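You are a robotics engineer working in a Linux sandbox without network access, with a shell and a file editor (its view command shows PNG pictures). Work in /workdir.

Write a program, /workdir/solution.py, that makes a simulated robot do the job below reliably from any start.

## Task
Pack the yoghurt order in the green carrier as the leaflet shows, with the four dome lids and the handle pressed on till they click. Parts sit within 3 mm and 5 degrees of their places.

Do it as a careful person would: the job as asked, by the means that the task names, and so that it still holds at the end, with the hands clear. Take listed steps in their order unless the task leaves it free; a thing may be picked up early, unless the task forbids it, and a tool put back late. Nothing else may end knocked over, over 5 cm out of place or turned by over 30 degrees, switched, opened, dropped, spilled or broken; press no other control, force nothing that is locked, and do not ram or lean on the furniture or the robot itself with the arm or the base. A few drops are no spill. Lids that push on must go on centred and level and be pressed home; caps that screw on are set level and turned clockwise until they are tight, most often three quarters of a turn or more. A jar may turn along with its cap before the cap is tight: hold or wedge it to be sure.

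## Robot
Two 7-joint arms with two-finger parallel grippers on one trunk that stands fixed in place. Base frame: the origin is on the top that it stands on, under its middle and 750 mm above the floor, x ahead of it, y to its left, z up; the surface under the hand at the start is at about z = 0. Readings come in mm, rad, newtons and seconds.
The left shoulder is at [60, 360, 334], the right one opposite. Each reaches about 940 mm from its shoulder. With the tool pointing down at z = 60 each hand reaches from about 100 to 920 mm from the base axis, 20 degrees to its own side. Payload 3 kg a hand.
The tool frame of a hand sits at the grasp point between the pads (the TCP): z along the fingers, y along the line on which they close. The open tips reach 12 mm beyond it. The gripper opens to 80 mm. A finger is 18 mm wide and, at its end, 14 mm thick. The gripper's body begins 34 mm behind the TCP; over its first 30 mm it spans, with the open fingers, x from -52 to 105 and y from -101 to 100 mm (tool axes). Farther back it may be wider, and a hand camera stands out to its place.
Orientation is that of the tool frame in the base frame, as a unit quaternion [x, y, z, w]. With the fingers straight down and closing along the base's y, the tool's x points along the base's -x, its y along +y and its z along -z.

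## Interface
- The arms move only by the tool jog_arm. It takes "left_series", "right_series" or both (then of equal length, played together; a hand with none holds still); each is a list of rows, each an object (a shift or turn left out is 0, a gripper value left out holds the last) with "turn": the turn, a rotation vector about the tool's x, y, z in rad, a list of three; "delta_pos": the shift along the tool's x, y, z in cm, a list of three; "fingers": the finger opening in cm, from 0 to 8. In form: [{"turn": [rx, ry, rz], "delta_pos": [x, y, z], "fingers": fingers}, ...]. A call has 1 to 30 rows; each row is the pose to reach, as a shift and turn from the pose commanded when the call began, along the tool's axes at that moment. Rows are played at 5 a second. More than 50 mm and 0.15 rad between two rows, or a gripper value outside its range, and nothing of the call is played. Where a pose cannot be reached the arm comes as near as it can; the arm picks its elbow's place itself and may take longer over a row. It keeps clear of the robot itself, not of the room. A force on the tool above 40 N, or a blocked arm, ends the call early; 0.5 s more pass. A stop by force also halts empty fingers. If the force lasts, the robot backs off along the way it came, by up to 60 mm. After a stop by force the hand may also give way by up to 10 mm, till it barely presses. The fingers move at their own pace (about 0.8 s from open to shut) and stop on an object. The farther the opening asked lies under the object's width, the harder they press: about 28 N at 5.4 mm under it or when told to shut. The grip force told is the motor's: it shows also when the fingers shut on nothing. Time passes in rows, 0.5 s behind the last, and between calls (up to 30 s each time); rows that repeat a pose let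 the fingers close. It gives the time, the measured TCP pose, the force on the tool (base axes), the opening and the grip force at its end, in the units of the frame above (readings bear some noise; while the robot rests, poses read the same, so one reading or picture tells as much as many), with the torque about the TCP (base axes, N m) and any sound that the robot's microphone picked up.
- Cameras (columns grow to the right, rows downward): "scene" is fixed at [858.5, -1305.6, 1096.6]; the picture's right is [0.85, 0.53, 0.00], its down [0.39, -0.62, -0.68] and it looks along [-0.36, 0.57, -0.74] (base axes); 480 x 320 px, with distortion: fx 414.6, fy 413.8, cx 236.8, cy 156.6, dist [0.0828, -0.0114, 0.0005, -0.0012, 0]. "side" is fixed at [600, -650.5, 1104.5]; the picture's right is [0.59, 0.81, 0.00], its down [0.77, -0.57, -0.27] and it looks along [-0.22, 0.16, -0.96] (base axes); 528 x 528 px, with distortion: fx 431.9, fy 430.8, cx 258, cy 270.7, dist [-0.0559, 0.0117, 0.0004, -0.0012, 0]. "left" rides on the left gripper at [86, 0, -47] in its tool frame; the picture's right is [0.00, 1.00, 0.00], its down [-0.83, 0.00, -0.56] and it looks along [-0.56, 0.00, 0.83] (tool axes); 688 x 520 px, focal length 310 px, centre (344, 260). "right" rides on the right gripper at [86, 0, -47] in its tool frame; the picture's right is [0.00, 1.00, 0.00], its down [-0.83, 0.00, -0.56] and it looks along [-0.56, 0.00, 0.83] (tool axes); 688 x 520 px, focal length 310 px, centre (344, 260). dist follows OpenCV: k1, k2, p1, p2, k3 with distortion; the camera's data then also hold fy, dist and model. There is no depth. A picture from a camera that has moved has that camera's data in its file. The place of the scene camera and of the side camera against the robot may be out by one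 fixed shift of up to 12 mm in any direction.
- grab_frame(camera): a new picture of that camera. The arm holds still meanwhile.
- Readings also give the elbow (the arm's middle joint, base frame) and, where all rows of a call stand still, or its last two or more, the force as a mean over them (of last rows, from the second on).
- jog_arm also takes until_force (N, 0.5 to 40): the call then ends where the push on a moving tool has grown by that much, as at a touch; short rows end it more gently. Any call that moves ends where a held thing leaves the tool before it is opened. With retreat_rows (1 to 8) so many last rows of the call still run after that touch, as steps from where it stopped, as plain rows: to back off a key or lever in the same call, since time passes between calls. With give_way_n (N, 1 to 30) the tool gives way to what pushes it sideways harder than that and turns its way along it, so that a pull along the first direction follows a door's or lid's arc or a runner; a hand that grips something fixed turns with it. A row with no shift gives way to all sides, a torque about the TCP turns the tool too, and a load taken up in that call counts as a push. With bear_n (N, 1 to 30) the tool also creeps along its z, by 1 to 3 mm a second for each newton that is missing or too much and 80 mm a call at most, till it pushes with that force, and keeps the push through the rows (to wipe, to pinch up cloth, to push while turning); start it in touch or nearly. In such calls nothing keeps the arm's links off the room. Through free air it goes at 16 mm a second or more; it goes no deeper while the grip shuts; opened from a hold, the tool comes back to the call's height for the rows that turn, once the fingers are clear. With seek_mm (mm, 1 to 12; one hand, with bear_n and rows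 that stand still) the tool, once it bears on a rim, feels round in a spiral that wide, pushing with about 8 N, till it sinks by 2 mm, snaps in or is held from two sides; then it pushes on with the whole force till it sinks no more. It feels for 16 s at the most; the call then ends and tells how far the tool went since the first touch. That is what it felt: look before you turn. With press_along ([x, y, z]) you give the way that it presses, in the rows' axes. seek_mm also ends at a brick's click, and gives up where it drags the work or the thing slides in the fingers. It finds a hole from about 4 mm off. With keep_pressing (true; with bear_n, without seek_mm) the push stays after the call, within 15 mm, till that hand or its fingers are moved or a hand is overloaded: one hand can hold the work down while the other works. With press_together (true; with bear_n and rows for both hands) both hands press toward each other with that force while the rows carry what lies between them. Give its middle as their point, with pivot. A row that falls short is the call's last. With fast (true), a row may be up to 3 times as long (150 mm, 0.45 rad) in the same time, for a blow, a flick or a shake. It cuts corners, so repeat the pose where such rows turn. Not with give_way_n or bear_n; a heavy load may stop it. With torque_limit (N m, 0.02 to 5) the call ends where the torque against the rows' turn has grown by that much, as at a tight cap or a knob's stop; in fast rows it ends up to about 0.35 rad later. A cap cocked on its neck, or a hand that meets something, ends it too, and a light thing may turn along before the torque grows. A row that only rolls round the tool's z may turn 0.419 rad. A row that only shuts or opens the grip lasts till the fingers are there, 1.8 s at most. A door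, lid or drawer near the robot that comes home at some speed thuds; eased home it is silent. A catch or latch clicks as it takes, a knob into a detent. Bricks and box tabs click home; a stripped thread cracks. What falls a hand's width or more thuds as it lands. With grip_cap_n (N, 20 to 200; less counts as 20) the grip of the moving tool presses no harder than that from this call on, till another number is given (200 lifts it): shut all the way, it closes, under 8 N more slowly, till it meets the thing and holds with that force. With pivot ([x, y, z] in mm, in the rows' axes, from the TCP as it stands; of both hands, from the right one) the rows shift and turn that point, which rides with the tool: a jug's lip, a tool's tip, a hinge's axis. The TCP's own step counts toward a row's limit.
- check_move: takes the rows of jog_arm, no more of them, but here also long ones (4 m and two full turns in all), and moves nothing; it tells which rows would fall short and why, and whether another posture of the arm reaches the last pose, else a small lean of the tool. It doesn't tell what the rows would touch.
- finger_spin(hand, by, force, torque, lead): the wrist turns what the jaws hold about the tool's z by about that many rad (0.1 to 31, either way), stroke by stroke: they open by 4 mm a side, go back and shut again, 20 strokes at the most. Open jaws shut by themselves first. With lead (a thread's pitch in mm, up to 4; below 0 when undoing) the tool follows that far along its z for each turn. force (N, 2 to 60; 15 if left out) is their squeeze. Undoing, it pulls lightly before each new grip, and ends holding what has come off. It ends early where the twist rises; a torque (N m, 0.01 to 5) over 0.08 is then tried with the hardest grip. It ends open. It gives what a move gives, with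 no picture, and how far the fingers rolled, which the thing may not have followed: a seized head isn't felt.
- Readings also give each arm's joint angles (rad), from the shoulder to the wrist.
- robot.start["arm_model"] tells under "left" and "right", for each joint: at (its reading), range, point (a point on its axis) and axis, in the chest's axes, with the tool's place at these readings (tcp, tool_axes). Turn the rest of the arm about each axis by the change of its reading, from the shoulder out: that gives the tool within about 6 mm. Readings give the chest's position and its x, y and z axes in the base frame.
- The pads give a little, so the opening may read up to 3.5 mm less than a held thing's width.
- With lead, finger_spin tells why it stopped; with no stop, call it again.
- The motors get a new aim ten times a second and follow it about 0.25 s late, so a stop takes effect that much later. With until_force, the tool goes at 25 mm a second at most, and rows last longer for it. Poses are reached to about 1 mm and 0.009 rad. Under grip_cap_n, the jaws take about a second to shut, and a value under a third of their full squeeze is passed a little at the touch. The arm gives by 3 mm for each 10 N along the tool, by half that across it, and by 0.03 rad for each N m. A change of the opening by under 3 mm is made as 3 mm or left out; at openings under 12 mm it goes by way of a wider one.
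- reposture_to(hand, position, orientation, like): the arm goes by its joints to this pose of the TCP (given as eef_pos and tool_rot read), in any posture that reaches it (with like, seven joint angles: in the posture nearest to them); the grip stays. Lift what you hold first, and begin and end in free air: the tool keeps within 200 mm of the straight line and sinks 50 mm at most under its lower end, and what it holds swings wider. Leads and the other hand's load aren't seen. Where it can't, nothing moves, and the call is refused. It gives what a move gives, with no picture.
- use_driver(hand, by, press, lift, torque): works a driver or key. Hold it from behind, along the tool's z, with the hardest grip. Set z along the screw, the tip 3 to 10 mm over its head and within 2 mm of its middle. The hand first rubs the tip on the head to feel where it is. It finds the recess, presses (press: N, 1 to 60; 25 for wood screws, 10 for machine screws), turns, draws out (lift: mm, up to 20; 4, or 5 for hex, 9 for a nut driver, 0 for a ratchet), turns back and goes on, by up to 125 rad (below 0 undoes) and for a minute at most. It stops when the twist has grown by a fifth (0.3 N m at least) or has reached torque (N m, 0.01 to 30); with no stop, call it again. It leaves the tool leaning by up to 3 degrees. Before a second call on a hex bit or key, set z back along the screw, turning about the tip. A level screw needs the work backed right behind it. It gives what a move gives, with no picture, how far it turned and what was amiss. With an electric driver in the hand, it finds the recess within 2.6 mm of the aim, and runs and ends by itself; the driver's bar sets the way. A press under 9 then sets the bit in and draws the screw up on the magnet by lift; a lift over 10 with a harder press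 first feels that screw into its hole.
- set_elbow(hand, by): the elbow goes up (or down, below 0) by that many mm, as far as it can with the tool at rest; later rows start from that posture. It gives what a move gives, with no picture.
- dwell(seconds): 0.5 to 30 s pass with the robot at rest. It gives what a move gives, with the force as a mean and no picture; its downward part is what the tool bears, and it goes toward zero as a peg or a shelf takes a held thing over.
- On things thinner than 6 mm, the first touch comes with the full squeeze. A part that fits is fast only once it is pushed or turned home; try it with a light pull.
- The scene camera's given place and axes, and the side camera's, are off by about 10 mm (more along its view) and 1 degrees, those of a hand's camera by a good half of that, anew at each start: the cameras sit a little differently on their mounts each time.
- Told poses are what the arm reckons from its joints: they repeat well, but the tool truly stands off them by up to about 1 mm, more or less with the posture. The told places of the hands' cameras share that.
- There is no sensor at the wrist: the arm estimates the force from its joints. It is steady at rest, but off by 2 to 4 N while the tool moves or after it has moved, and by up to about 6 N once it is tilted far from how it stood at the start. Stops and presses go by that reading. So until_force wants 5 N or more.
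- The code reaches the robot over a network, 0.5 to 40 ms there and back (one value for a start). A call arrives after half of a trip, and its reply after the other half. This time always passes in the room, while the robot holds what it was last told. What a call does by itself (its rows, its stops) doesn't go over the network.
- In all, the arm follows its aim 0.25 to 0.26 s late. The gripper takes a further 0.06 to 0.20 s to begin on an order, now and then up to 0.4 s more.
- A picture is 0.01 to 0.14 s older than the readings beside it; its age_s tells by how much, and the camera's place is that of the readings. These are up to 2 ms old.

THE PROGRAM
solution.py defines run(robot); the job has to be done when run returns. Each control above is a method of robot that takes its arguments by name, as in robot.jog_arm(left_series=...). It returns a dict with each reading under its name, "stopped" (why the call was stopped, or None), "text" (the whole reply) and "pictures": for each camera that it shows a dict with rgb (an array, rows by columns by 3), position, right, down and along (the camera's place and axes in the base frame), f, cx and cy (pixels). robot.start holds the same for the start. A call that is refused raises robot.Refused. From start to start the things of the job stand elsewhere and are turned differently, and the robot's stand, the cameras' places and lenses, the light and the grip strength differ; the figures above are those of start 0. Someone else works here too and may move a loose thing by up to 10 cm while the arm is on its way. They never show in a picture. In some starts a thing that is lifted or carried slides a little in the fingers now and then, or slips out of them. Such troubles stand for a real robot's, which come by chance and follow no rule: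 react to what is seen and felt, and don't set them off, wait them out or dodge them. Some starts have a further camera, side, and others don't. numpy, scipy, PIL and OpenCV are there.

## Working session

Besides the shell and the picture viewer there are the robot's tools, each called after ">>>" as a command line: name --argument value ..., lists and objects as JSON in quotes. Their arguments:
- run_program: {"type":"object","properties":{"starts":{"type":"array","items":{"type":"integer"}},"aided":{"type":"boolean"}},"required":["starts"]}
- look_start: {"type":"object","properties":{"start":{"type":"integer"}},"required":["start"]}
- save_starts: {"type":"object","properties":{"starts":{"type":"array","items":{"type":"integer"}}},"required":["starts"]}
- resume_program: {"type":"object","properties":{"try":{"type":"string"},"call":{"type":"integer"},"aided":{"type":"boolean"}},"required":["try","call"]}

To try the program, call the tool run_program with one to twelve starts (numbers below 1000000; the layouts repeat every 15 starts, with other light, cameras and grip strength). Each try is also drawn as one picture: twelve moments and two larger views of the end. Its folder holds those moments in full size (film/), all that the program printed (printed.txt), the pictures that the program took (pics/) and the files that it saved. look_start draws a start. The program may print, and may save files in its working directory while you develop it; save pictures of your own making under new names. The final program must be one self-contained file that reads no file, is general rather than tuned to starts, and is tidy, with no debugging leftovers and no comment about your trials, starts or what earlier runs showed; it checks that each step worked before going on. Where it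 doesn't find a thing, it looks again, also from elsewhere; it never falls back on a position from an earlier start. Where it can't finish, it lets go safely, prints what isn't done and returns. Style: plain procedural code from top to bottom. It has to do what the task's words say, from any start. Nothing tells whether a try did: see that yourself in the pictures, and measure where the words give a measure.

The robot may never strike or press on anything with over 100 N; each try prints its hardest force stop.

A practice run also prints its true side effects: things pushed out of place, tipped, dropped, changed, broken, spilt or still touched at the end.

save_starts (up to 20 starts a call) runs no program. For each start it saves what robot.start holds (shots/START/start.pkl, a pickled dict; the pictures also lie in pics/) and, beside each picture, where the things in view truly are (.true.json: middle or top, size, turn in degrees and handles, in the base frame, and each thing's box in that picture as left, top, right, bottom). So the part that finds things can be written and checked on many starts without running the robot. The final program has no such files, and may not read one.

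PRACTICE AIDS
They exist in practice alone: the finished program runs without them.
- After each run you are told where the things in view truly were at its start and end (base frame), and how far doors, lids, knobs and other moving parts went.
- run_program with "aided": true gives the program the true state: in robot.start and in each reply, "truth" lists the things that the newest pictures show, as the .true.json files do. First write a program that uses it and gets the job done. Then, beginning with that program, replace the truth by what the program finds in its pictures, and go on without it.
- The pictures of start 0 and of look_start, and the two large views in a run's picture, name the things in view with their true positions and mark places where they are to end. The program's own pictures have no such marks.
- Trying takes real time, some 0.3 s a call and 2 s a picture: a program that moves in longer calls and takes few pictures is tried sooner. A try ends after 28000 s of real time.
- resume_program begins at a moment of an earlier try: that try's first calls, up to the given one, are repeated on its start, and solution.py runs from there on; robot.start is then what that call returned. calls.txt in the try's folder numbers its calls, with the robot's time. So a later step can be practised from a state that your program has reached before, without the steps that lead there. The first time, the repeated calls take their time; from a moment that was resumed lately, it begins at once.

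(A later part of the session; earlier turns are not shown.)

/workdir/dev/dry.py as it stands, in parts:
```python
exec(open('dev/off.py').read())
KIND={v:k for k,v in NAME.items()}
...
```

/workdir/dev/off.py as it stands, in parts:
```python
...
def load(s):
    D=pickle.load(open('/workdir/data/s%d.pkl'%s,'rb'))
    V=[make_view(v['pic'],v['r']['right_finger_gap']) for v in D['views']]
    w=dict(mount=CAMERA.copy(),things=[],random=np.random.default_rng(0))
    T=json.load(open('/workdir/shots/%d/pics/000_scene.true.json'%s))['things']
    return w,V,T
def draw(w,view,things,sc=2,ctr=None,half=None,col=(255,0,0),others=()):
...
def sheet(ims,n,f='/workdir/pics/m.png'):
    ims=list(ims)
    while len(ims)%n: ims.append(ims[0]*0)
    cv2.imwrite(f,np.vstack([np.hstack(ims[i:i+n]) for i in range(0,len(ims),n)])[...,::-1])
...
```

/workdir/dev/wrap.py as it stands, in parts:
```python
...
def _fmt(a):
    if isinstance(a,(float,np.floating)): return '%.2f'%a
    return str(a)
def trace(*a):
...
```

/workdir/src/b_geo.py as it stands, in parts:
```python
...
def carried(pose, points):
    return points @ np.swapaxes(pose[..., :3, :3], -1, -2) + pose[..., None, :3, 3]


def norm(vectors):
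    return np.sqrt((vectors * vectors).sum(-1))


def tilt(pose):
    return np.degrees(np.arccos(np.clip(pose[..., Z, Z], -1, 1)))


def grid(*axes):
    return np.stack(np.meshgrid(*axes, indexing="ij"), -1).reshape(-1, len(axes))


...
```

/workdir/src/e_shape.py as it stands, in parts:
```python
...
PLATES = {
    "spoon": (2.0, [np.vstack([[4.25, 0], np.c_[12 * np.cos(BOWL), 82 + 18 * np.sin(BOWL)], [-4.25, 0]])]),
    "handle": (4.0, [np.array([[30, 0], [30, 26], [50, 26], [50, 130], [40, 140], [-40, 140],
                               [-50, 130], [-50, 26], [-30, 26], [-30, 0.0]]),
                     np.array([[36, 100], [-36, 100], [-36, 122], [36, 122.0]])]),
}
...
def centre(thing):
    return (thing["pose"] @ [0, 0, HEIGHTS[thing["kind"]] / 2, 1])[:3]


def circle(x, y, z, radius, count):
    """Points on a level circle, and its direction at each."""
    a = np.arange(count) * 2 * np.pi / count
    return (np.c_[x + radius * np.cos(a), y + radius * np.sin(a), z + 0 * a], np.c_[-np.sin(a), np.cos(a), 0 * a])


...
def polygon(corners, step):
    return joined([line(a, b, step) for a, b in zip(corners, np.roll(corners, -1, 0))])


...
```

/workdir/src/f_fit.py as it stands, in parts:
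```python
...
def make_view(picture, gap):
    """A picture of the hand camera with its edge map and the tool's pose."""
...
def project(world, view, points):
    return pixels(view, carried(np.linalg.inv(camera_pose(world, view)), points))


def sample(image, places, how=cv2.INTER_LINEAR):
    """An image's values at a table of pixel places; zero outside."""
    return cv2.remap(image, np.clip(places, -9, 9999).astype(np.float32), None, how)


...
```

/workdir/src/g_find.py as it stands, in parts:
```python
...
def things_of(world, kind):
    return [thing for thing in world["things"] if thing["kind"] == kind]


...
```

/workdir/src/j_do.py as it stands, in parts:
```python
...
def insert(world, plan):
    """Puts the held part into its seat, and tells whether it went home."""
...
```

```bash
cd /workdir; grep -v "view" runs/007_start5/log.txt | cut -c1-170 | head -150
```

```text
  48.1 c37 calibrated 0.68 [ 370.7 -499.8    8. ] (array([ -4.9,   1.9, -12.3]), array([ 0., -0.,  0.]))
  48.1 c37 leaflet 807 380 376.41
  48.1 c37 cands rack [(np.float64(0.63), 291, -210, 24)]
  48.1 c37 cands handle [(np.float64(0.57), 260, -209, 82)]
  48.1 c37 cands spoon [(np.float64(0.49), 320, -135, 63), (np.float64(0.45), 320, -285, 63), (np.float64(0.39), 320, -185, 63), (np.float64(0.35), 320, -235, 63)]
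  48.1 c37 cands pot [(np.float64(0.62), 377, -779, 38), (np.float64(0.62), 534, -500, 38), (np.float64(0.6), 289, -821, 38), (np.float64(0.59), 234, -564, 39)]
  48.1 c37 cands honey [(np.float64(0.52), 390, -68, 30), (np.float64(0.51), 502, -142, 31)]
  48.1 c37 cands berry [(np.float64(0.45), 521, -402, 19), (np.float64(0.44), 495, -245, 19)]
  48.1 c37 cands granola [(np.float64(0.52), 420, -299, 19), (np.float64(0.46), 509, -55, 16)]
  48.1 c37 cands lid [(np.float64(0.57), 386, -868, 20), (np.float64(0.57), 516, -657, 19), (np.float64(0.41), 581, -785, 17), (np.float64(0.39), 523, -944, 17)]
  48.1 c37 stock 0 {}
  48.1 c37 PLAN pot (45, 45, 4) [ 376.9 -778.8   38.1] 0.07 cost 2.49 lean 20.00 drop 0 True
  77.8 c40 see 0.05 136 [ 1.3 -1.2  0.6] 1.02 
  87.6 c48 carrier 0.73 380 [ 0.2 -0.2  0.4]
  87.6 c48 gone pot [ 379.5 -779.1   38. ] 0.04
  87.6 c48 gone pot [ 289.1 -820.6   39.1] 0.69
  87.6 c48 cands pot []
  87.6 c48 cands pot []
 113.4 c73 carrier 0.68 1505 [-0.2  0.3 -0.5]
 113.4 c73 cands pot []
 113.4 c73 cands pot []
 113.4 c73 PLAN pot (45, 45, 4) [ 534.4 -499.7   38.3] 0.36 cost 2.87 lean 20.00 drop 0 True
 123.6 c76 see 0.61 135 [-0.3  0.2  0.6] 0.15 err [0.2 0.5 0.9] tilt 0
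 125.4 c78 see 0.56 139 [ 0.3 -0.  -0.1] 0.07 err [0.5 0.5 0.8] tilt 0
 129.1 c80 gripped 56.20
 131.3 c81 lifted 56.20
 131.3 c82 held 0.53 130 [1.  0.3 0.2] [ 0.  -0.1  0. ]
 134.0 c84 held 0.50 130 [-0.3  0.1  0.5] [-0.1  0.2 -0. ]
 134.0 c84 carrier 0.70 143 [-0.2 -0.3  0.1]
 135.4 c86 held 0.49 130 [-0.1  0.   0.1] [0. 0. 0.]
 135.4 c86 carrier 0.64 131 [-0.2  0.2 -0. ]
 139.9 c88 inserted -0.22 [0.4, -0.9, -0.2] 56.20
 143.7 c91 carrier 0.69 183 [ 0.1 -0.2  0.3]
 143.7 c91 confirm 0.61 106 [-0.1 -0.8  0.2] 0.45 err [ 0.1 -0.1  0.4] tilt 0
 143.7 c91 PLAN pot (-45, 45, 4) [ 234.  -563.6   38.2] 0.32 cost 1.82 lean 30.00 drop 0 True
 150.5 c94 see 0.63 117 [-0.5 -0.3  0.6] 0.40 err [0.5 0.1 0.8] tilt 0
 162.6 c104 carrier 0.69 734 [ 0.1  0.1 -0.4]
 162.6 c104 gone pot [ 234.8 -564.4   38.7] 0.66
 162.6 c104 cands pot [(np.float64(0.62), 289, -820, 40)]
 162.6 c104 cands pot []
 189.0 c128 carrier 0.68 1488 [ 0.1  0.  -0. ]
 189.0 c128 cands pot [(np.float64(0.64), 438, -778, 38), (np.float64(0.62), 234, -564, 38)]
 189.0 c128 PLAN pot (-45, 45, 4) [ 438.2 -777.5   38.3] 0.31 cost 2.30 lean 10.00 drop 0 True
 201.1 c131 see 0.65 152 [-0.3  0.3  0.6] 0.13 err [-0.1  0.8  0.8] tilt 0
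 202.8 c133 see 0.62 153 [ 0.1  0.1 -0.3] 0.13 err [0.1 0.8 0.6] tilt 0
 207.1 c135 gripped 53.80
 208.8 c136 lifted 53.80
 208.8 c137 held 0.58 127 [ 0.7 -0.  -1.6] [ 0.2 -0.8  0. ]
 211.9 c139 held 0.55 129 [-1.1  0.   1.5] [-0.   0.7 -0. ]
 211.9 c139 carrier 0.67 153 [-0.  -0.3  0. ]
 213.3 c141 held 0.53 129 [-0.  -0.   0.1] [0.1 0.  0. ]
 213.3 c141 carrier 0.62 126 [ 0.   0.2 -0.1]
 217.7 c143 inserted 0.76 [-0.6, -1.1, 0.7] 53.80
 221.6 c146 carrier 0.69 191 [0.1 0.  0.1]
 221.6 c146 confirm 0.56 122 [-0.1  0.4  0.9] 0.52 err [-0.2 -0.1  0.8] tilt 0
 221.6 c146 PLAN pot (45, -45, 4) [ 288.9 -820.8   38.1] 0.03 cost 0.85 lean 0.00 drop 0 True
 226.4 c149 see 0.65 159 [-0.1  0.5  0.4] 0.02 err [0.7 0.6 0.5] tilt 0
 229.0 c151 see 0.59 159 [ 0.2 -0.2 -0.3] 0.14 err [0.9 0.4 0.2] tilt 0
 233.2 c153 gripped 53.50
 234.9 c154 lifted 53.50
 234.9 c155 held 0.53 127 [ 1.7 -0.  -2.6] [-0.2 -1.5 -0. ]
 238.1 c157 held 0.53 129 [-1.9  0.   2.6] [-0.   1.3 -0. ]
 238.1 c157 carrier 0.71 168 [-0.1 -0.3  0.2]
 239.5 c159 held 0.53 129 [ 0.  0. -0.] [-0. -0.  0.]
 239.5 c159 carrier 0.68 156 [-0.3  0.2 -0.1]
 243.9 c161 inserted 0.40 [1.3, 0.0, -0.9] 53.50
 247.8 c164 carrier 0.71 165 [ 0.3 -0.2 -0.2]
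 247.8 c164 confirm 0.57 127 [ 0.3 -0.   0.5] 0.34 err [-0.3 -0.   0.3] tilt 0
 247.8 c164 PLAN pot (-45, -45, 4) [ 234.2 -564.    38.3] 0.60 cost 3.81 lean 10.00 drop 0 True
 257.0 c167 see 0.57 152 [-0.3 -0.2 -0.3] 0.09 err [ 0.9 -0.2 -0. ] tilt 0
 258.9 c169 see 0.53 153 [0.2 0.2 0.4] 0.07 err [ 1.2 -0.   0.4] tilt 0
 263.1 c171 gripped 53.80
 264.7 c172 lifted 53.80
 264.7 c173 held 0.54 129 [-1.  -0.1  0.2] [ 0.1 -0.1  0. ]
 281.4 c181 carrier 0.60 670 [0.  0.3 0.1]
 281.4 c181 gone berry [ 520.6 -401.3   18.6] 0.18
 281.4 c181 cands berry []
 285.0 c183 held 0.50 129 [0.1 0.  0. ] [-0.3  0.  -0. ]
 285.0 c183 carrier 0.71 147 [-0.2  0.   0.1]
 286.4 c185 held 0.51 127 [ 1.2  0.  -1.6] [ 0.1 -0.6  0. ]
 286.4 c185 carrier 0.67 119 [0.2 0.1 0.1]
 291.0 c187    ! stopped in row 15 (right hand): the force on the tool changed by as much as was asked; the commanded pose now  None [ 0.7 -0.4 -2.3] 
 291.0 c187 inserted 2.36 [-0.2, -0.1, 3.4] 53.80
 294.9 c190 carrier 0.68 151 [-0.1 -0.4 -0.1]
 294.9 c190 confirm 0.56 122 [-0.3  0.   0.7] 0.19 err [-0.2 -0.4  0.7] tilt 0
 294.9 c190 PLAN berry (45, 45, 56.5) [ 494.5 -244.6   19.3] 0.67 cost 2.23 lean 20.00 drop 0 True
 300.8 c193 see 0.41 112 [ 0.1  0.1 -1. ] 2.63 err [ 0.6  0.5 -0.7] tilt 0
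 302.6 c195 see 0.47 108 [ 0.3  0.3 -0.5] 2.68 err [ 0.8  0.9 -1.2] tilt 0
 306.8 c197 gripped 49.80
 308.6 c198 lifted 49.80
 308.6 c199 held 0.49 94 [0.9 0.3 1. ] [-0.   0.5 -0. ]
 311.5 c202 held 0.45 93 [-0.2  0.   0.1] [-0.2 -0.1 -0.1]
 311.5 c202 carrier 0.63 126 [0.2 0.4 0.1]
 311.5 c202 below 0.54 66 [-0.5 -0.1  0.1] [ 0.8 -0.1]
 313.0 c204 held 0.40 92 [-0.1 -0.   0.1] [-0.2 -0.3 -0.1]
 313.0 c204 carrier 0.58 105 [ 0.1 -0.5 -0. ]
 313.0 c204 below 0.50 60 [0.  0.1 0.2] [ 0.4 -0.2]
 315.6 c206 inserted 0.09 [0.0, -1.3, 1.2] 49.80
 318.6 c209 carrier 0.61 138 [-0.2  0.2  0.3]
 318.6 c209 confirm 0.49 108 [0.3 1.2 0.8] 0.20 err [-0.5  0.2  1.4] tilt 0
 318.6 c209 PLAN granola (-45, 45, 56.5) [ 420.4 -299.8   19.1] 1.17 cost 1.52 lean 10.00 drop 0 True
 323.2 c212 see 0.47 110 [ 0.5  0.7 -0.8] 1.89 err [ 0.9  0.8 -0.7] tilt 0
 325.0 c214 see 0.46 106 [ 0.  -0.3 -0.1] 1.96 err [ 0.9  0.5 -0.9] tilt 0
 328.7 c216 gripped 49.50
 330.4 c217 lifted 49.50
 330.4 c218 held 0.45 90 [-0.3  0.1  0. ] [-0.4 -0.4 -0.1]
 333.9 c221 held 0.40 91 [-0.4  0.   0.4] [0.  0.2 0. ]
 333.9 c221 carrier 0.58 121 [ 0.1 -0.  -0.4]
 333.9 c221 below 0.50 88 [ 0.5 -0.2  0.3] [-0.4 -0.1]
 335.5 c223 held 0.36 92 [-0.6 -0.   0.4] [ 0.2 -0.3  0. ]
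 335.5 c223 carrier 0.56 111 [-0.  -0.2  0.2]
 335.5 c223 below 0.40 83 [ 0.2 -0.2  0.2] [ 0.1 -0.3]
 338.1 c225 inserted -0.09 [0.4, -0.8, 2.1] 49.50
 341.1 c228 carrier 0.62 163 [ 0.   0.3 -0.1]
 341.1 c228 confirm 0.44 69 [-0.5 -0.8 -0.9] 1.93 err [ 0.5 -0.2 -0.6] tilt 0
 341.1 c228 PLAN granola (45, -45, 56.5) [508.2 -55.2  15.8] 16.48 cost 1.27 lean 0.00 drop 0 True
 345.5 c231 see 0.45 106 [-0.3  0.4 -0.3] 15.18 err [-0.   0.2 -1.5] tilt 17
 347.2 c233 see 0.43 104 [ 0.1 -0.4  0.2] 15.29 err [ 0.1 -0.3 -1.3] tilt 17
 350.9 c235 gripped 49.80
 352.4 c236 lifted 49.80
 352.4 c237 held 0.49 85 [-0.5  0.1  0.1] [-0.  -0.2 -0. ]
 355.2 c239 held 0.39 90 [0.2 0.1 3.9] [ 0.5 -0.3  0. ]
 355.2 c239 carrier 0.69 112 [-0.   0.1  0.2]
 355.2 c239 below 0.48 94 [ 0.2 -0.7  0. ] [0.  0.3]
 356.5 c241 held 0.39 90 [ 0.3  0.1 -0.2] [-0.1  0.5  0. ]
 356.5 c241 carrier 0.69 98 [ 0.   0.  -0.3]
 356.5 c241 below 0.43 90 [-0.1 -0.   0.1] [ 0.2 -0.4]
 359.1 c243 inserted -0.13 [1.0, 0.3, 2.6] 49.50
 362.1 c246 carrier 0.67 121 [-0.   0.1 -0.1]
 362.1 c246 confirm 0.49 76 [-1.1 -0.8 -0.7] 1.72 err [ 0.1  0.1 -0.7] tilt 0
 362.1 c246 no plan
 369.6 c252 carrier 0.67 581 [ 0.1 -0.2  0.3]
 369.6 c252 cands berry []
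 393.5 c277 carrier 0.66 1176 [-0.   0.  -0.1]
 393.5 c277 cands berry [(np.float64(0.44), 521, -402, 19)]
 393.5 c277 PLAN berry (-45, -45, 56.5) [ 520.7 -401.7   19.1] 0.98 cost 1.49 lean 0.00 drop 0 True
 400.6 c280 see 0.40 106 [-0.   0.  -1.3] 1.40 err [ 0.7  0.3 -1.2] tilt 0
 402.4 c282 see 0.39 104 [0.5 0.5 0.4] 1.78 err [ 1.3  0.8 -0.8] tilt 0
 406.1 c284 gripped 49.80
 407.8 c285 lifted 49.80
 407.8 c286 held 0.44 87 [-0.6  0.1  0.2] [-0.9 -1.7 -0. ]
 411.1 c289 held 0.42 87 [-0.2  0.   0.2] [-0.2 -0.  -0. ]
 411.1 c289 carrier 0.65 109 [-0.1  0.1 -0. ]
 411.1 c289 below 0.49 93 [0.2 0.1 0.4] [-0.  -0.3]
 412.5 c291 held 0.41 87 [ 0.1  0.  -0.1] [-0.   0.2 -0. ]
 412.5 c291 carrier 0.63 94 [-0.1 -0.1  0. ]
 412.5 c291 below 0.46 87 [-0.1  0.   0.1] [ 0.2 -0.2]
 415.2 c293 inserted 0.03 [1.2, -0.6, 1.0] 49.80
 418.1 c296 carrier 0.67 108 [0.3 0.1 0.2]
 418.1 c296 confirm 0.44 98 [0.9 1.  0.2] 0.98 err [-0.2  1.   0.6] tilt 0
```

View /workdir/runs/007_start5/film.png

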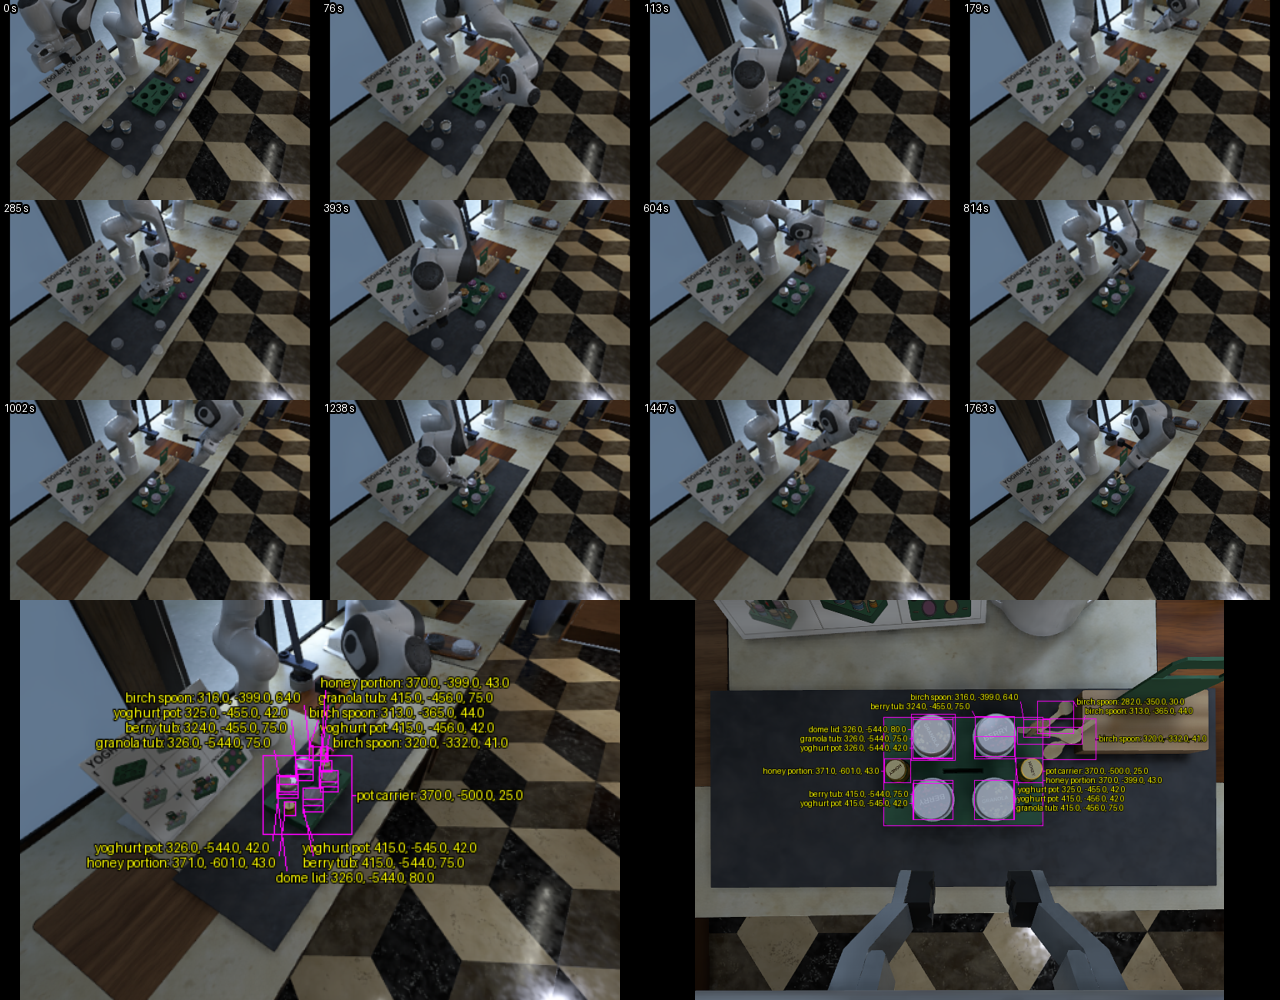

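```bash
cd /workdir; sed -i 's/return str(a)$/return str(a).replace("np.float64","")/' dev/wrap.py; grep -v "view\| carrier 0\.[4-9]" runs/007_start5/log.txt | sed 's/np.float64//g; s/(right hand): the force on the tool changed by as much as was asked; the commanded pose now/force/' | cut -c1-150 | awk '$1>418' | head -150
```

```text
 418.1 c296 confirm 0.44 98 [0.9 1.  0.2] 0.98 err [-0.2  1.   0.6] tilt 0
 418.1 c296 PLAN lid (45, 45, 58.5) [ 385.8 -867.8   19.7] 0.97 cost 2.30 lean 20.00 drop 0 True
 423.8 c299 see 0.53 156 [-0.3  0.1  0.9] 1.08 
 425.5 c301 see 0.53 156 [ 0.1  0.4 -0.1] 1.08 
 429.2 c303 gripped 52.00
 430.7 c304 lifted 51.80
 430.7 c305 held 0.20 134 [-1.3 -0.2  1.3] [ 0.3 -1.6  0.1]
 434.4 c308 held 0.30 132 [-4.3  0.3  2.5] [-0.2 -0.9 -0.1]
 434.4 c308 below 0.30 102 [0.4 0.4 0.2] [-1.2  0.3]
 435.8 c310 held 0.30 132 [-0.3  0.   0.2] [-0.2 -0.2 -0.1]
 435.8 c310 below 0.37 101 [-0.2 -0.1  0.2] [-0.8  0.7]
 439.6 c312    ! stopped in row 10 force  None [-0.1  0.  -1.4] 
 439.6 c312 inserted 4.29 [-0.4, 0.4, 2.4] 59.00
 442.0 c313    ! stopped in row 9 force l None [  5.    0.1 -14.2] 
 442.0 c313 pressed 4.09 [-0.6, -0.1, 3.0] 59.00
 443.7 c315 held 0.58 142 [ 5.3 -0.  -2.4] [  0.5 -12.5   0.3]
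 443.7 c315 below 0.25 103 [-0.4  0.1  0. ] [-1.   0.6]
 445.1 c317 held 0.59 142 [ 0.1  0.  -0.1] [ 0.2 -0.2  0.2]
 445.1 c317 below 0.22 105 [-1.1  0.6  0. ] [-1.   0.6]
 448.5 c319 inserted 3.64 [-1.2, -1.6, 5.2] 59.00
 451.0 c320    ! stopped in row 10 force  snap [  6.9   0.6 -11. ] 
 451.0 c320 pressed 1.94 [1.0, -0.7, 3.5] 59.20
 455.1 c323 confirm 0.64 139 [0.5 1.3 2.4] 1.86 
 455.1 c323 PLAN lid (-45, 45, 58.5) [ 515.6 -656.8   19.7] 0.75 cost 1.49 lean 10.00 drop 0 True
 458.9 c326 see 0.60 156 [-0.4  0.5  1.1] 0.68 err [0.3 0.7 0.8] tilt 0
 460.6 c328 see 0.58 156 [-0.  -0.2 -0.1] 0.71 err [0.3 0.5 0.7] tilt 0
 464.9 c330 gripped 51.00
 466.6 c331 lifted 51.00
 466.6 c332 held 0.20 135 [0.8 0.  1.3] [-0.2  1.  -0. ]
 469.8 c335 held 0.22 135 [1.3 0.  0.7] [-0.   1.9 -0. ]
 469.8 c335 below 0.31 96 [-0.8  1.1 -0.1] [ 0.8 -0.5]
 471.3 c337 held 0.40 139 [-0.  -0.4  2.2] [-0.1  0.2 -0. ]
 471.3 c337 below 0.24 95 [ 0.2 -0.1 -0. ] [0.  0.7]
 474.8 c339 inserted 2.87 [-0.1, -0.8, 2.2] 58.20
 477.5 c340    ! stopped in row 11 force  snap [  1.   -0.3 -12.3] 
 477.5 c340 pressed 1.27 [-0.5, -0.4, 4.5] 58.20
 481.0 c343 confirm 0.65 119 [1.3 0.6 2.9] 1.00 err [-0.7  0.2  1. ] tilt 0
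 481.0 c343 PLAN lid (45, -45, 58.5) [ 580.8 -784.5   16.8] 10.25 cost 0.94 lean 0.00 drop 0 True
 485.4 c346 see 0.38 156 [-0.2  0.3  0.9] 10.75 
 487.1 c348 see 0.38 156 [-0.1  0.2  0.2] 10.77 
 491.0 c350 gripped 52.00
 492.7 c351 lifted 52.00
 492.7 c352 held 0.13 134 [-0.3  0.1 -0.2] [-0.1 -0.2 -0. ]
 495.9 c354 held 0.19 136 [-0.8 -0.1  0.8] [ 0.2  0.5 -0. ]
 495.9 c354 below 0.34 94 [-1.2 -0.  -0.2] [ 0.8 -1.1]
 498.0 c356 held 0.49 143 [-0.4  0.1  1.1] [ 0.6  0.3 -0. ]
 498.0 c356 below 0.24 91 [ 0.4 -0.  -0.1] [-0.4 -1.1]
 501.5 c358 inserted 2.95 [-0.3, -1.4, 1.7] 59.80
 504.5 c359    ! stopped in row 12 force  snap [ -0.2   0.5 -12.2] 
 504.5 c359 pressed 1.25 [0.6, -0.7, 2.3] 59.80
 507.9 c362 confirm 0.68 115 [-0.5  1.   2.5] 0.67 
 507.9 c362 PLAN lid (-45, -45, 58.5) [ 522.8 -944.1   17.7] 11.52 cost 0.94 lean 0.00 drop 0 True
 513.2 c365 see 0.36 156 [ 0.  -0.3 -0.1] 12.30 
 515.0 c367 see 0.36 156 [-0.3  0.3 -0.2] 11.76 
 518.4 c369 gripped 53.00
 520.0 c370 lifted 52.50
 520.0 c371 held 0.11 134 [-1.1  0.2 -0.6] [-0.  -0.1  0. ]
 524.0 c373 held 0.22 134 [-2.4  0.3  0.5] [ 0.1 -0.3  0. ]
 524.0 c373 below 0.37 99 [-0.2 -0.2  0.2] [-1.   0.9]
 525.4 c375 held 0.33 138 [-3.  -0.3  1. ] [-0.1 -0.5 -0. ]
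 525.4 c375 below 0.27 98 [-0.   0.4 -0.2] [-1.2  0.6]
 529.1 c377    ! stopped in row 10 force  None [-0.4 -0.  -2.8] 
 529.1 c377 inserted 5.81 [1.5, -0.5, 3.0] 60.20
 531.9 c378    ! stopped in row 11 force  None [ -1.2  -0.1 -15.5] 
 531.9 c378 pressed 4.51 [1.1, -1.9, 1.3] 60.20
 533.6 c380 held 0.52 142 [ 3.6  0.1 -1.8] [-0.6 -6.  -0.1]
 533.6 c380 below 0.29 99 [-0.3  0.  -0. ] [-1.2  0.6]
 534.8 c382 held 0.52 142 [ 0. -0. -0.] [-0.2  0.  -0. ]
 534.8 c382 below 0.24 98 [ 0.5  0.6 -0.1] [-1.2  0.6]
 538.2 c384 inserted 3.67 [0.1, -0.5, 2.1] 60.20
 541.1 c385    ! stopped in row 12 force  snap [  1.5   0.2 -12.8] 
 541.1 c385 pressed 1.87 [0.5, -2.1, 3.6] 60.20
 544.3 c388 confirm 0.66 118 [0.9 0.9 2.6] 0.95 
 544.3 c388 PLAN honey (101, 0, 12) [ 501.3 -142.9   31.7] 0.88 cost 4.41 lean 10.00 drop 0 True
 568.0 c391 see 0.68 136 [ 0.4  0.5 -1.4] 0.80 err [ 0.7  0.6 -0.7] tilt 0
 569.8 c393 see 0.66 126 [ 0.5  0.1 -0.8] 0.54 err [ 1.3  0.7 -1.5] tilt 0
 573.5 c395 gripped 33.20
 575.2 c396 lifted 33.20
 575.2 c397 held 0.65 92 [ 1.1  0.1 -0.8] [ 0.1 -0.3  0. ]
 618.1 c414 held 0.67 95 [-0.6  0.   2.5] [-0.3 -0.1 -0. ]
 622.6 c416 set aside [ 296.2 -779.8   31. ] 0.10
 635.4 c424 PLAN honey (101, 0, 12) [ 295.5 -780.3   32. ] 2.25 cost 5.08 lean 20.00 drop 0 True
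 659.9 c427 see 0.72 135 [0.7 0.9 0.4] 0.25 err [0.2 0.6 1.4] tilt 0
 661.7 c429 see 0.71 135 [ 0.2 -0.5 -1.1] 0.36 err [0.3 0.1 0.3] tilt 0
 665.9 c431 gripped 33.20
 667.4 c432 lifted 33.20
 667.4 c433 held 0.66 96 [-0.4  0.1  0.5] [-0.2  0.2 -0.1]
 716.1 c450 held 0.62 96 [-0.4  0.1  0.2] [-0.2 -0.1 -0.1]
 717.5 c452 held 0.62 96 [ 0.2 -0.1 -0.1] [0.1 0.  0. ]
 720.7 c454 inserted -0.11 [1.6, -3.1, 1.7] 33.20
 724.0 c457 confirm 0.68 105 [-0.8  0.3  1.2] 0.34 err [ 0.8 -0.5  0.5] tilt 0
 724.0 c457 PLAN honey (-101, 0, 12) [390.3 -68.5  31.1] 0.93 cost 2.10 lean 0.00 drop 0 True
 729.4 c460 see 0.68 127 [ 0.1  0.3 -0.3] 0.59 err [ 0.4  0.8 -0.2] tilt 0
 731.2 c462 see 0.67 124 [-0.4  0.2 -0.7] 0.42 err [-0.   1.  -0.9] tilt 0
 735.5 c464 gripped 33.20
 737.0 c465 lifted 33.20
 737.0 c466 held 0.62 92 [-0.3  0.1  0.4] [-0.4  0.3  0. ]
 744.0 c469 held 0.63 92 [ 1.3 -0.1 -0.8] [ 0.2  0.  -0. ]
 745.5 c471 held 0.63 92 [ 0.2 -0.  -0.2] [ 0.1 -0.2 -0. ]
 748.7 c473 inserted 0.02 [0.5, -0.1, 1.2] 33.20
 752.4 c476 confirm 0.64 95 [ 1.2 -0.4  0.5] 0.93 err [0.3 0.6 0.2] tilt 0
 752.4 c476 PLAN spoon (101, 55, 4) [ 320.5 -285.    63.1] 0.21 cost 8.22 lean 30.00 drop 16 True
 760.7 c480 see 0.40 56 [-0.6  0.1 -1.2] 0.05 err [-0.1  0.1 -0. ] tilt 0
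 762.5 c482 see 0.49 56 [-0.   0.1  0.1] 0.39 err [-0.1  0.2  0. ] tilt 0
 766.0 c484 gripped 23.00
 767.5 c485 lifted 23.00
 767.5 c486 held 0.45 68 [ 0.8  0.1 -1.3] [ 0.3  3.3 -0.1]
 769.0 c488 held 0.48 67 [ 0.2  0.  -0.2] [0.  0.6 0. ]
 770.5 c490 held 0.54 67 [ 0.7 -0.1 -0.5] [0. 2. 0.]
 772.8 c492    ! stopped in row 5 force l None [ -8.3   0.1 -11.6] 
 772.8 c492 inserted 14.26 [-1.3, -2.0, 1.3] 23.00
 773.9 c494 held 0.52 67 [ 0.3 -0.1 -0.2] [-0.   1.7  0. ]
 775.1 c496 held 0.52 67 [-0.5  0.   0.3] [-0.  -0.3 -0. ]
 777.7 c498    ! stopped in row 6 force l None [ -7.6  -0.3 -11.5] 
 777.7 c498 inserted 13.70 [0.8, -2.9, 3.1] 23.00
 778.8 c500 held 0.54 67 [-0.2 -0.2  0.1] [ 0.1 -0.3 -0.1]
 779.9 c502 held 0.54 67 [-0.2  0.   0.1] [ 0.  -0.9 -0.1]
 782.3 c504    ! stopped in row 5 force l None [ -8.8   0.3 -10.7] 
 782.3 c504 inserted 13.88 [0.0, -1.8, 2.4] 23.00
 783.4 c506 held 0.51 67 [ 0.  -0.  -0.1] [ 0.   0.3 -0.1]
 784.5 c508 held 0.53 67 [-0.3  0.   0.2] [ 0.  -0.9 -0. ]
 787.0 c510    ! stopped in row 5 force l None [ -7.5  -0.2 -11.6] 
 787.0 c510 inserted 13.84 [0.2, -1.9, 2.3] 23.00
 810.0 c523 held 0.52 67 [-2.8 -0.4  1.2] [ 0.4 -2.2 -0.4]
 811.5 c525 held 0.47 67 [-0.4  0.   0.1] [ 0.1 -1.6 -0.1]
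 814.0 c527    ! stopped in row 6 force l None [ -6.8  -0.3 -11.4] 
 814.0 c527 inserted 13.23 [0.7, -1.5, 2.8] 23.00
 815.1 c529 held 0.48 67 [-0.6 -0.   0.5] [-0.1 -0.9 -0.1]
 816.2 c531 held 0.47 67 [-0.2 -0.   0. ] [-0.  -1.  -0.1]
 818.6 c533    ! stopped in row 5 force l None [ -6.5   1.  -10.9] 
 818.6 c533 inserted 12.74 [-0.4, -1.1, 1.9] 23.00
 819.7 c535 held 0.46 67 [-0.3 -0.   0.2] [-0.  -0.3 -0. ]
 820.9 c537 held 0.46 67 [-0.2  0.   0.1] [ 0.1 -1.  -0.1]
 823.6 c539    ! stopped in row 7 force l None [ -5.3   0.4 -11.8] 
 823.6 c539 inserted 12.87 [-0.7, -1.9, 0.5] 23.00
 824.8 c541 held 0.47 67 [-0.7 -0.1  0.2] [-0.  -0.6 -0.1]
 825.9 c543 held 0.47 67 [-0.3  0.   0. ] [ 0.  -0.5 -0.1]
 828.5 c545    ! stopped in row 6 force l None [ -5.6   0.1 -11.5] 
 828.5 c545 inserted 12.76 [-1.4, -2.0, 2.4] 23.00
 845.9 c555 LOST 23.00
 847.7 c556    ! None thud, thud [ 0.1  0.2 -0.1] [-0.7 -0.5  0.2  2.8  0.4  1.2  0.5]
 859.1 c566 cands spoon [((0.17), 320, -285, 63), ((0.14), 262, -286, 63)]
 879.7 c590 cands spoon []
 879.7 c590 PLAN spoon (101, 55, 4) [ 320.1 -234.8   63. ] 0.49 cost 9.31 lean 30.00 drop 16 True
 888.9 c594 see 0.39 56 [ 0.3 -0.5 -0.2] 0.55 err [ 0.4 -0.2  0.7] tilt 0
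 890.6 c596 see 0.47 56 [-0.2  0.3 -0.1] 0.33 err [0.2 0.  0.7] tilt 0
 894.1 c598 gripped 23.00
 895.8 c599 lifted 23.00
 895.8 c600 held 0.47 64 [ 1.5 -0.2  1. ] [0.5 3.9 0.3]
 897.5 c602 held 0.47 64 [ 0.5 -0.1  1.2] [0.2 2.  0.1]
```

```bash
cd /workdir; cat >> dev/off.py <<'EOF'
def rv(run,n):
    d=pickle.load(open(glob.glob('/workdir/runs/%03d_*'%run)[0]+'/v%03d.pkl'%n,'rb'));d['pic']['rgb']=cv2.imdecode(d['pic']['rgb'],1)
    v=make_view(d['pic'],d['gap']);w=dict(d['state'],random=np.random.default_rng(0),doubt=0,reading={'right_joint angles':d['q'],'right_finger_gap':d['gap']})
    if w['held'] is not None: w['held']['pose']=v['tool']@w['grip']
    return w,v,d['truth']
EOF
cat > dev/rv.py <<'EOF'
exec(open('dev/off.py').read())
# rv.py run cols scale overlay views...
run,cols,sc,ov=int(sys.argv[1]),int(sys.argv[2]),float(sys.argv[3]),int(sys.argv[4]);ims=[]
for n in map(int,sys.argv[5:]):
    w,v,T=rv(run,n);th=[t for t in w['things'] if t['kind']!='leaflet']
    im=draw(w,v,th if ov else [],sc,others=th);cv2.putText(im,str(n),(4,20),0,.7,(255,255,0),2);ims.append(im)
sheet(ims,cols)
EOF
grep view runs/007_start5/log.txt | awk '($1>430&&$1<446)||($1>767&&$1<777)' | tr '\n' ';'
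```

```text
 430.7 c305    view 117; 434.4 c308    view 118; 435.8 c310    view 119; 443.7 c315    view 120; 445.1 c317    view 121; 767.5 c486    view 173; 769.0 c488    view 174; 770.5 c490    view 175; 773.9 c494    view 176; 775.1 c496    view 177;
```

```bash
cd /workdir; python3 dev/rv.py 7 2 1.25 1 117 119 120 175
```

```text
(no output)
```

View /workdir/pics/m.png

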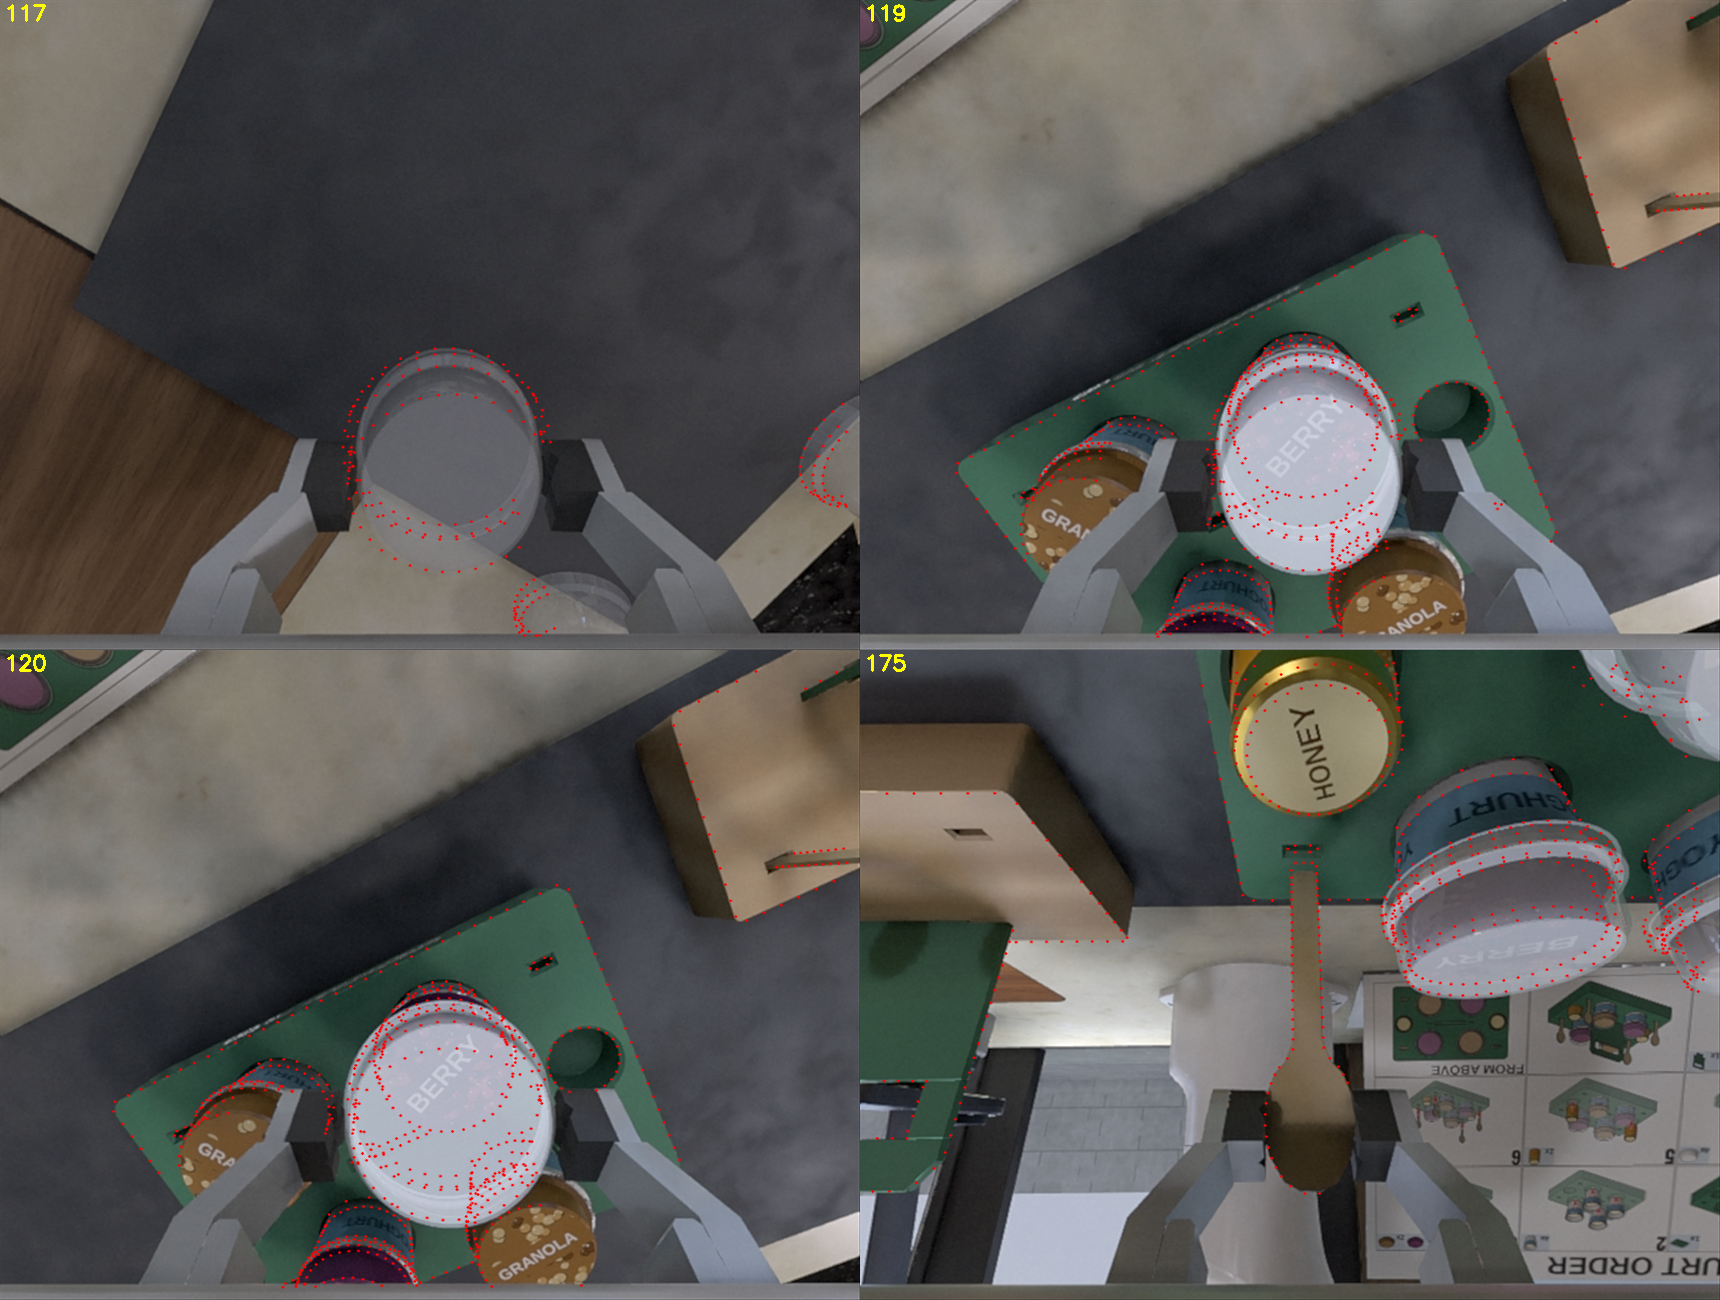

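```bash
cd /workdir; cat > dev/t15.py <<'EOF'
exec(open('dev/off.py').read())
ims=[]
for n in (171,172,173,174,175,176,177):
    w,v,T=rv(7,n)
    S=[t for t in T if 'spoon' in t['name']]
    t=w['held'] or min(things_of(w,'spoon'),key=lambda t:t['pose'][1,3])
    tr=min(S,key=lambda a:norm(centre(t)-a['centre']))
    print(n,centre(t),'%.1f'%tilt(t['pose']),{k:tr[k] for k in tr if k not in('name','box')})
    if n in(171,172,173,175,177):
        G=grid(np.arange(108,-8,-.14),np.arange(-20,20,.14));P=carried(t['pose'],np.c_[G[:,1],0*G[:,0],G[:,0]]).reshape(829,286,3)
        im=sample(v['rgb'],project(w,v,P),cv2.INTER_CUBIC);im=(255*(im/255)**.7).astype('uint8')
        for x,y,z in polygon(np.insert(PLATES['spoon'][1][0],Y,0,1),1.5)[0]: cv2.circle(im,(int((x+20)/.14),int((108-z)/.14)),1,(255,0,0),-1)
        ims.append(im)
sheet(ims,5)
EOF
python3 dev/t15.py; grep -v "view\| carrier 0\.[4-9]" runs/007_start5/log.txt | grep "PLAN\|inserted\|LOST\|confirm\|NO WAY" | awk '$1>880' | cut -c1-110 | awk '{if($3=="inserted"){printf "%s ",$4}else print}'
```

```text
171 [ 320.49 -285.     63.13] 0.2 {'centre': [320.0, -285.0, 62.0], 'size': [24.0, 2.0, 100.0], 'yaw': 90.0, 'tilt': 0, 'foot_top_z': [12.0, 112.0]}
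172 [ 319.92 -284.89   61.96] 0.1 {'centre': [320.0, -285.0, 62.0], 'size': [24.0, 2.0, 100.0], 'yaw': 90.0, 'tilt': 0, 'foot_top_z': [12.0, 112.0]}
173 [ 319.55 -284.97  122.51] 0.0 {'centre': [319.0, -285.0, 122.0], 'size': [24.0, 2.0, 100.0], 'yaw': 90.0, 'tilt': 0, 'foot_top_z': [72.0, 172.0]}
174 [ 315.3  -399.56  117.2 ] 0.0 {'centre': [314.0, -399.0, 116.0], 'size': [24.0, 2.0, 100.0], 'yaw': 90.0, 'tilt': 4, 'foot_top_z': [66.0, 166.0]}
175 [ 316.01 -399.24   97.7 ] 0.0 {'centre': [314.0, -399.0, 97.0], 'size': [24.0, 2.0, 100.0], 'yaw': 91.0, 'tilt': 4, 'foot_top_z': [47.0, 147.0]}
176 [ 316.61 -398.86  107.88] 0.0 {'centre': [313.0, -399.0, 108.0], 'size': [24.0, 2.0, 100.0], 'yaw': 90.0, 'tilt': 8, 'foot_top_z': [58.0, 157.0]}
177 [ 315.94 -398.79   98.03] 0.0 {'centre': [312.0, -399.0, 98.0], 'size': [24.0, 2.0, 100.0], 'yaw': 90.0, 'tilt': 9, 'foot_top_z': [48.0, 147.0]}
13.19 13.82 14.33 13.16 11.74 12.91 12.95 11.55  964.1 c667 LOST 23.00
1006.3 c703 PLAN spoon (101, 55, 4) [ 320.  -185.1   62.8] 0.64 cost 9.53 lean 50.00 drop 8 True
16.31 15.87 15.56 15.48 23.01 21.61 18.79 18.77 1088.7 c779 LOST 22.80
1124.0 c813 PLAN spoon (101, 55, 4) [ 320.3 -134.7   62.7] 0.47 cost 7.77 lean 40.00 drop 8 True
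15.60 -0.10 1154.8 c838 confirm 0.59 54 [0.  1.3 1. ] 1.43 err [-0.2  0.2 -1.1] tilt 0
```

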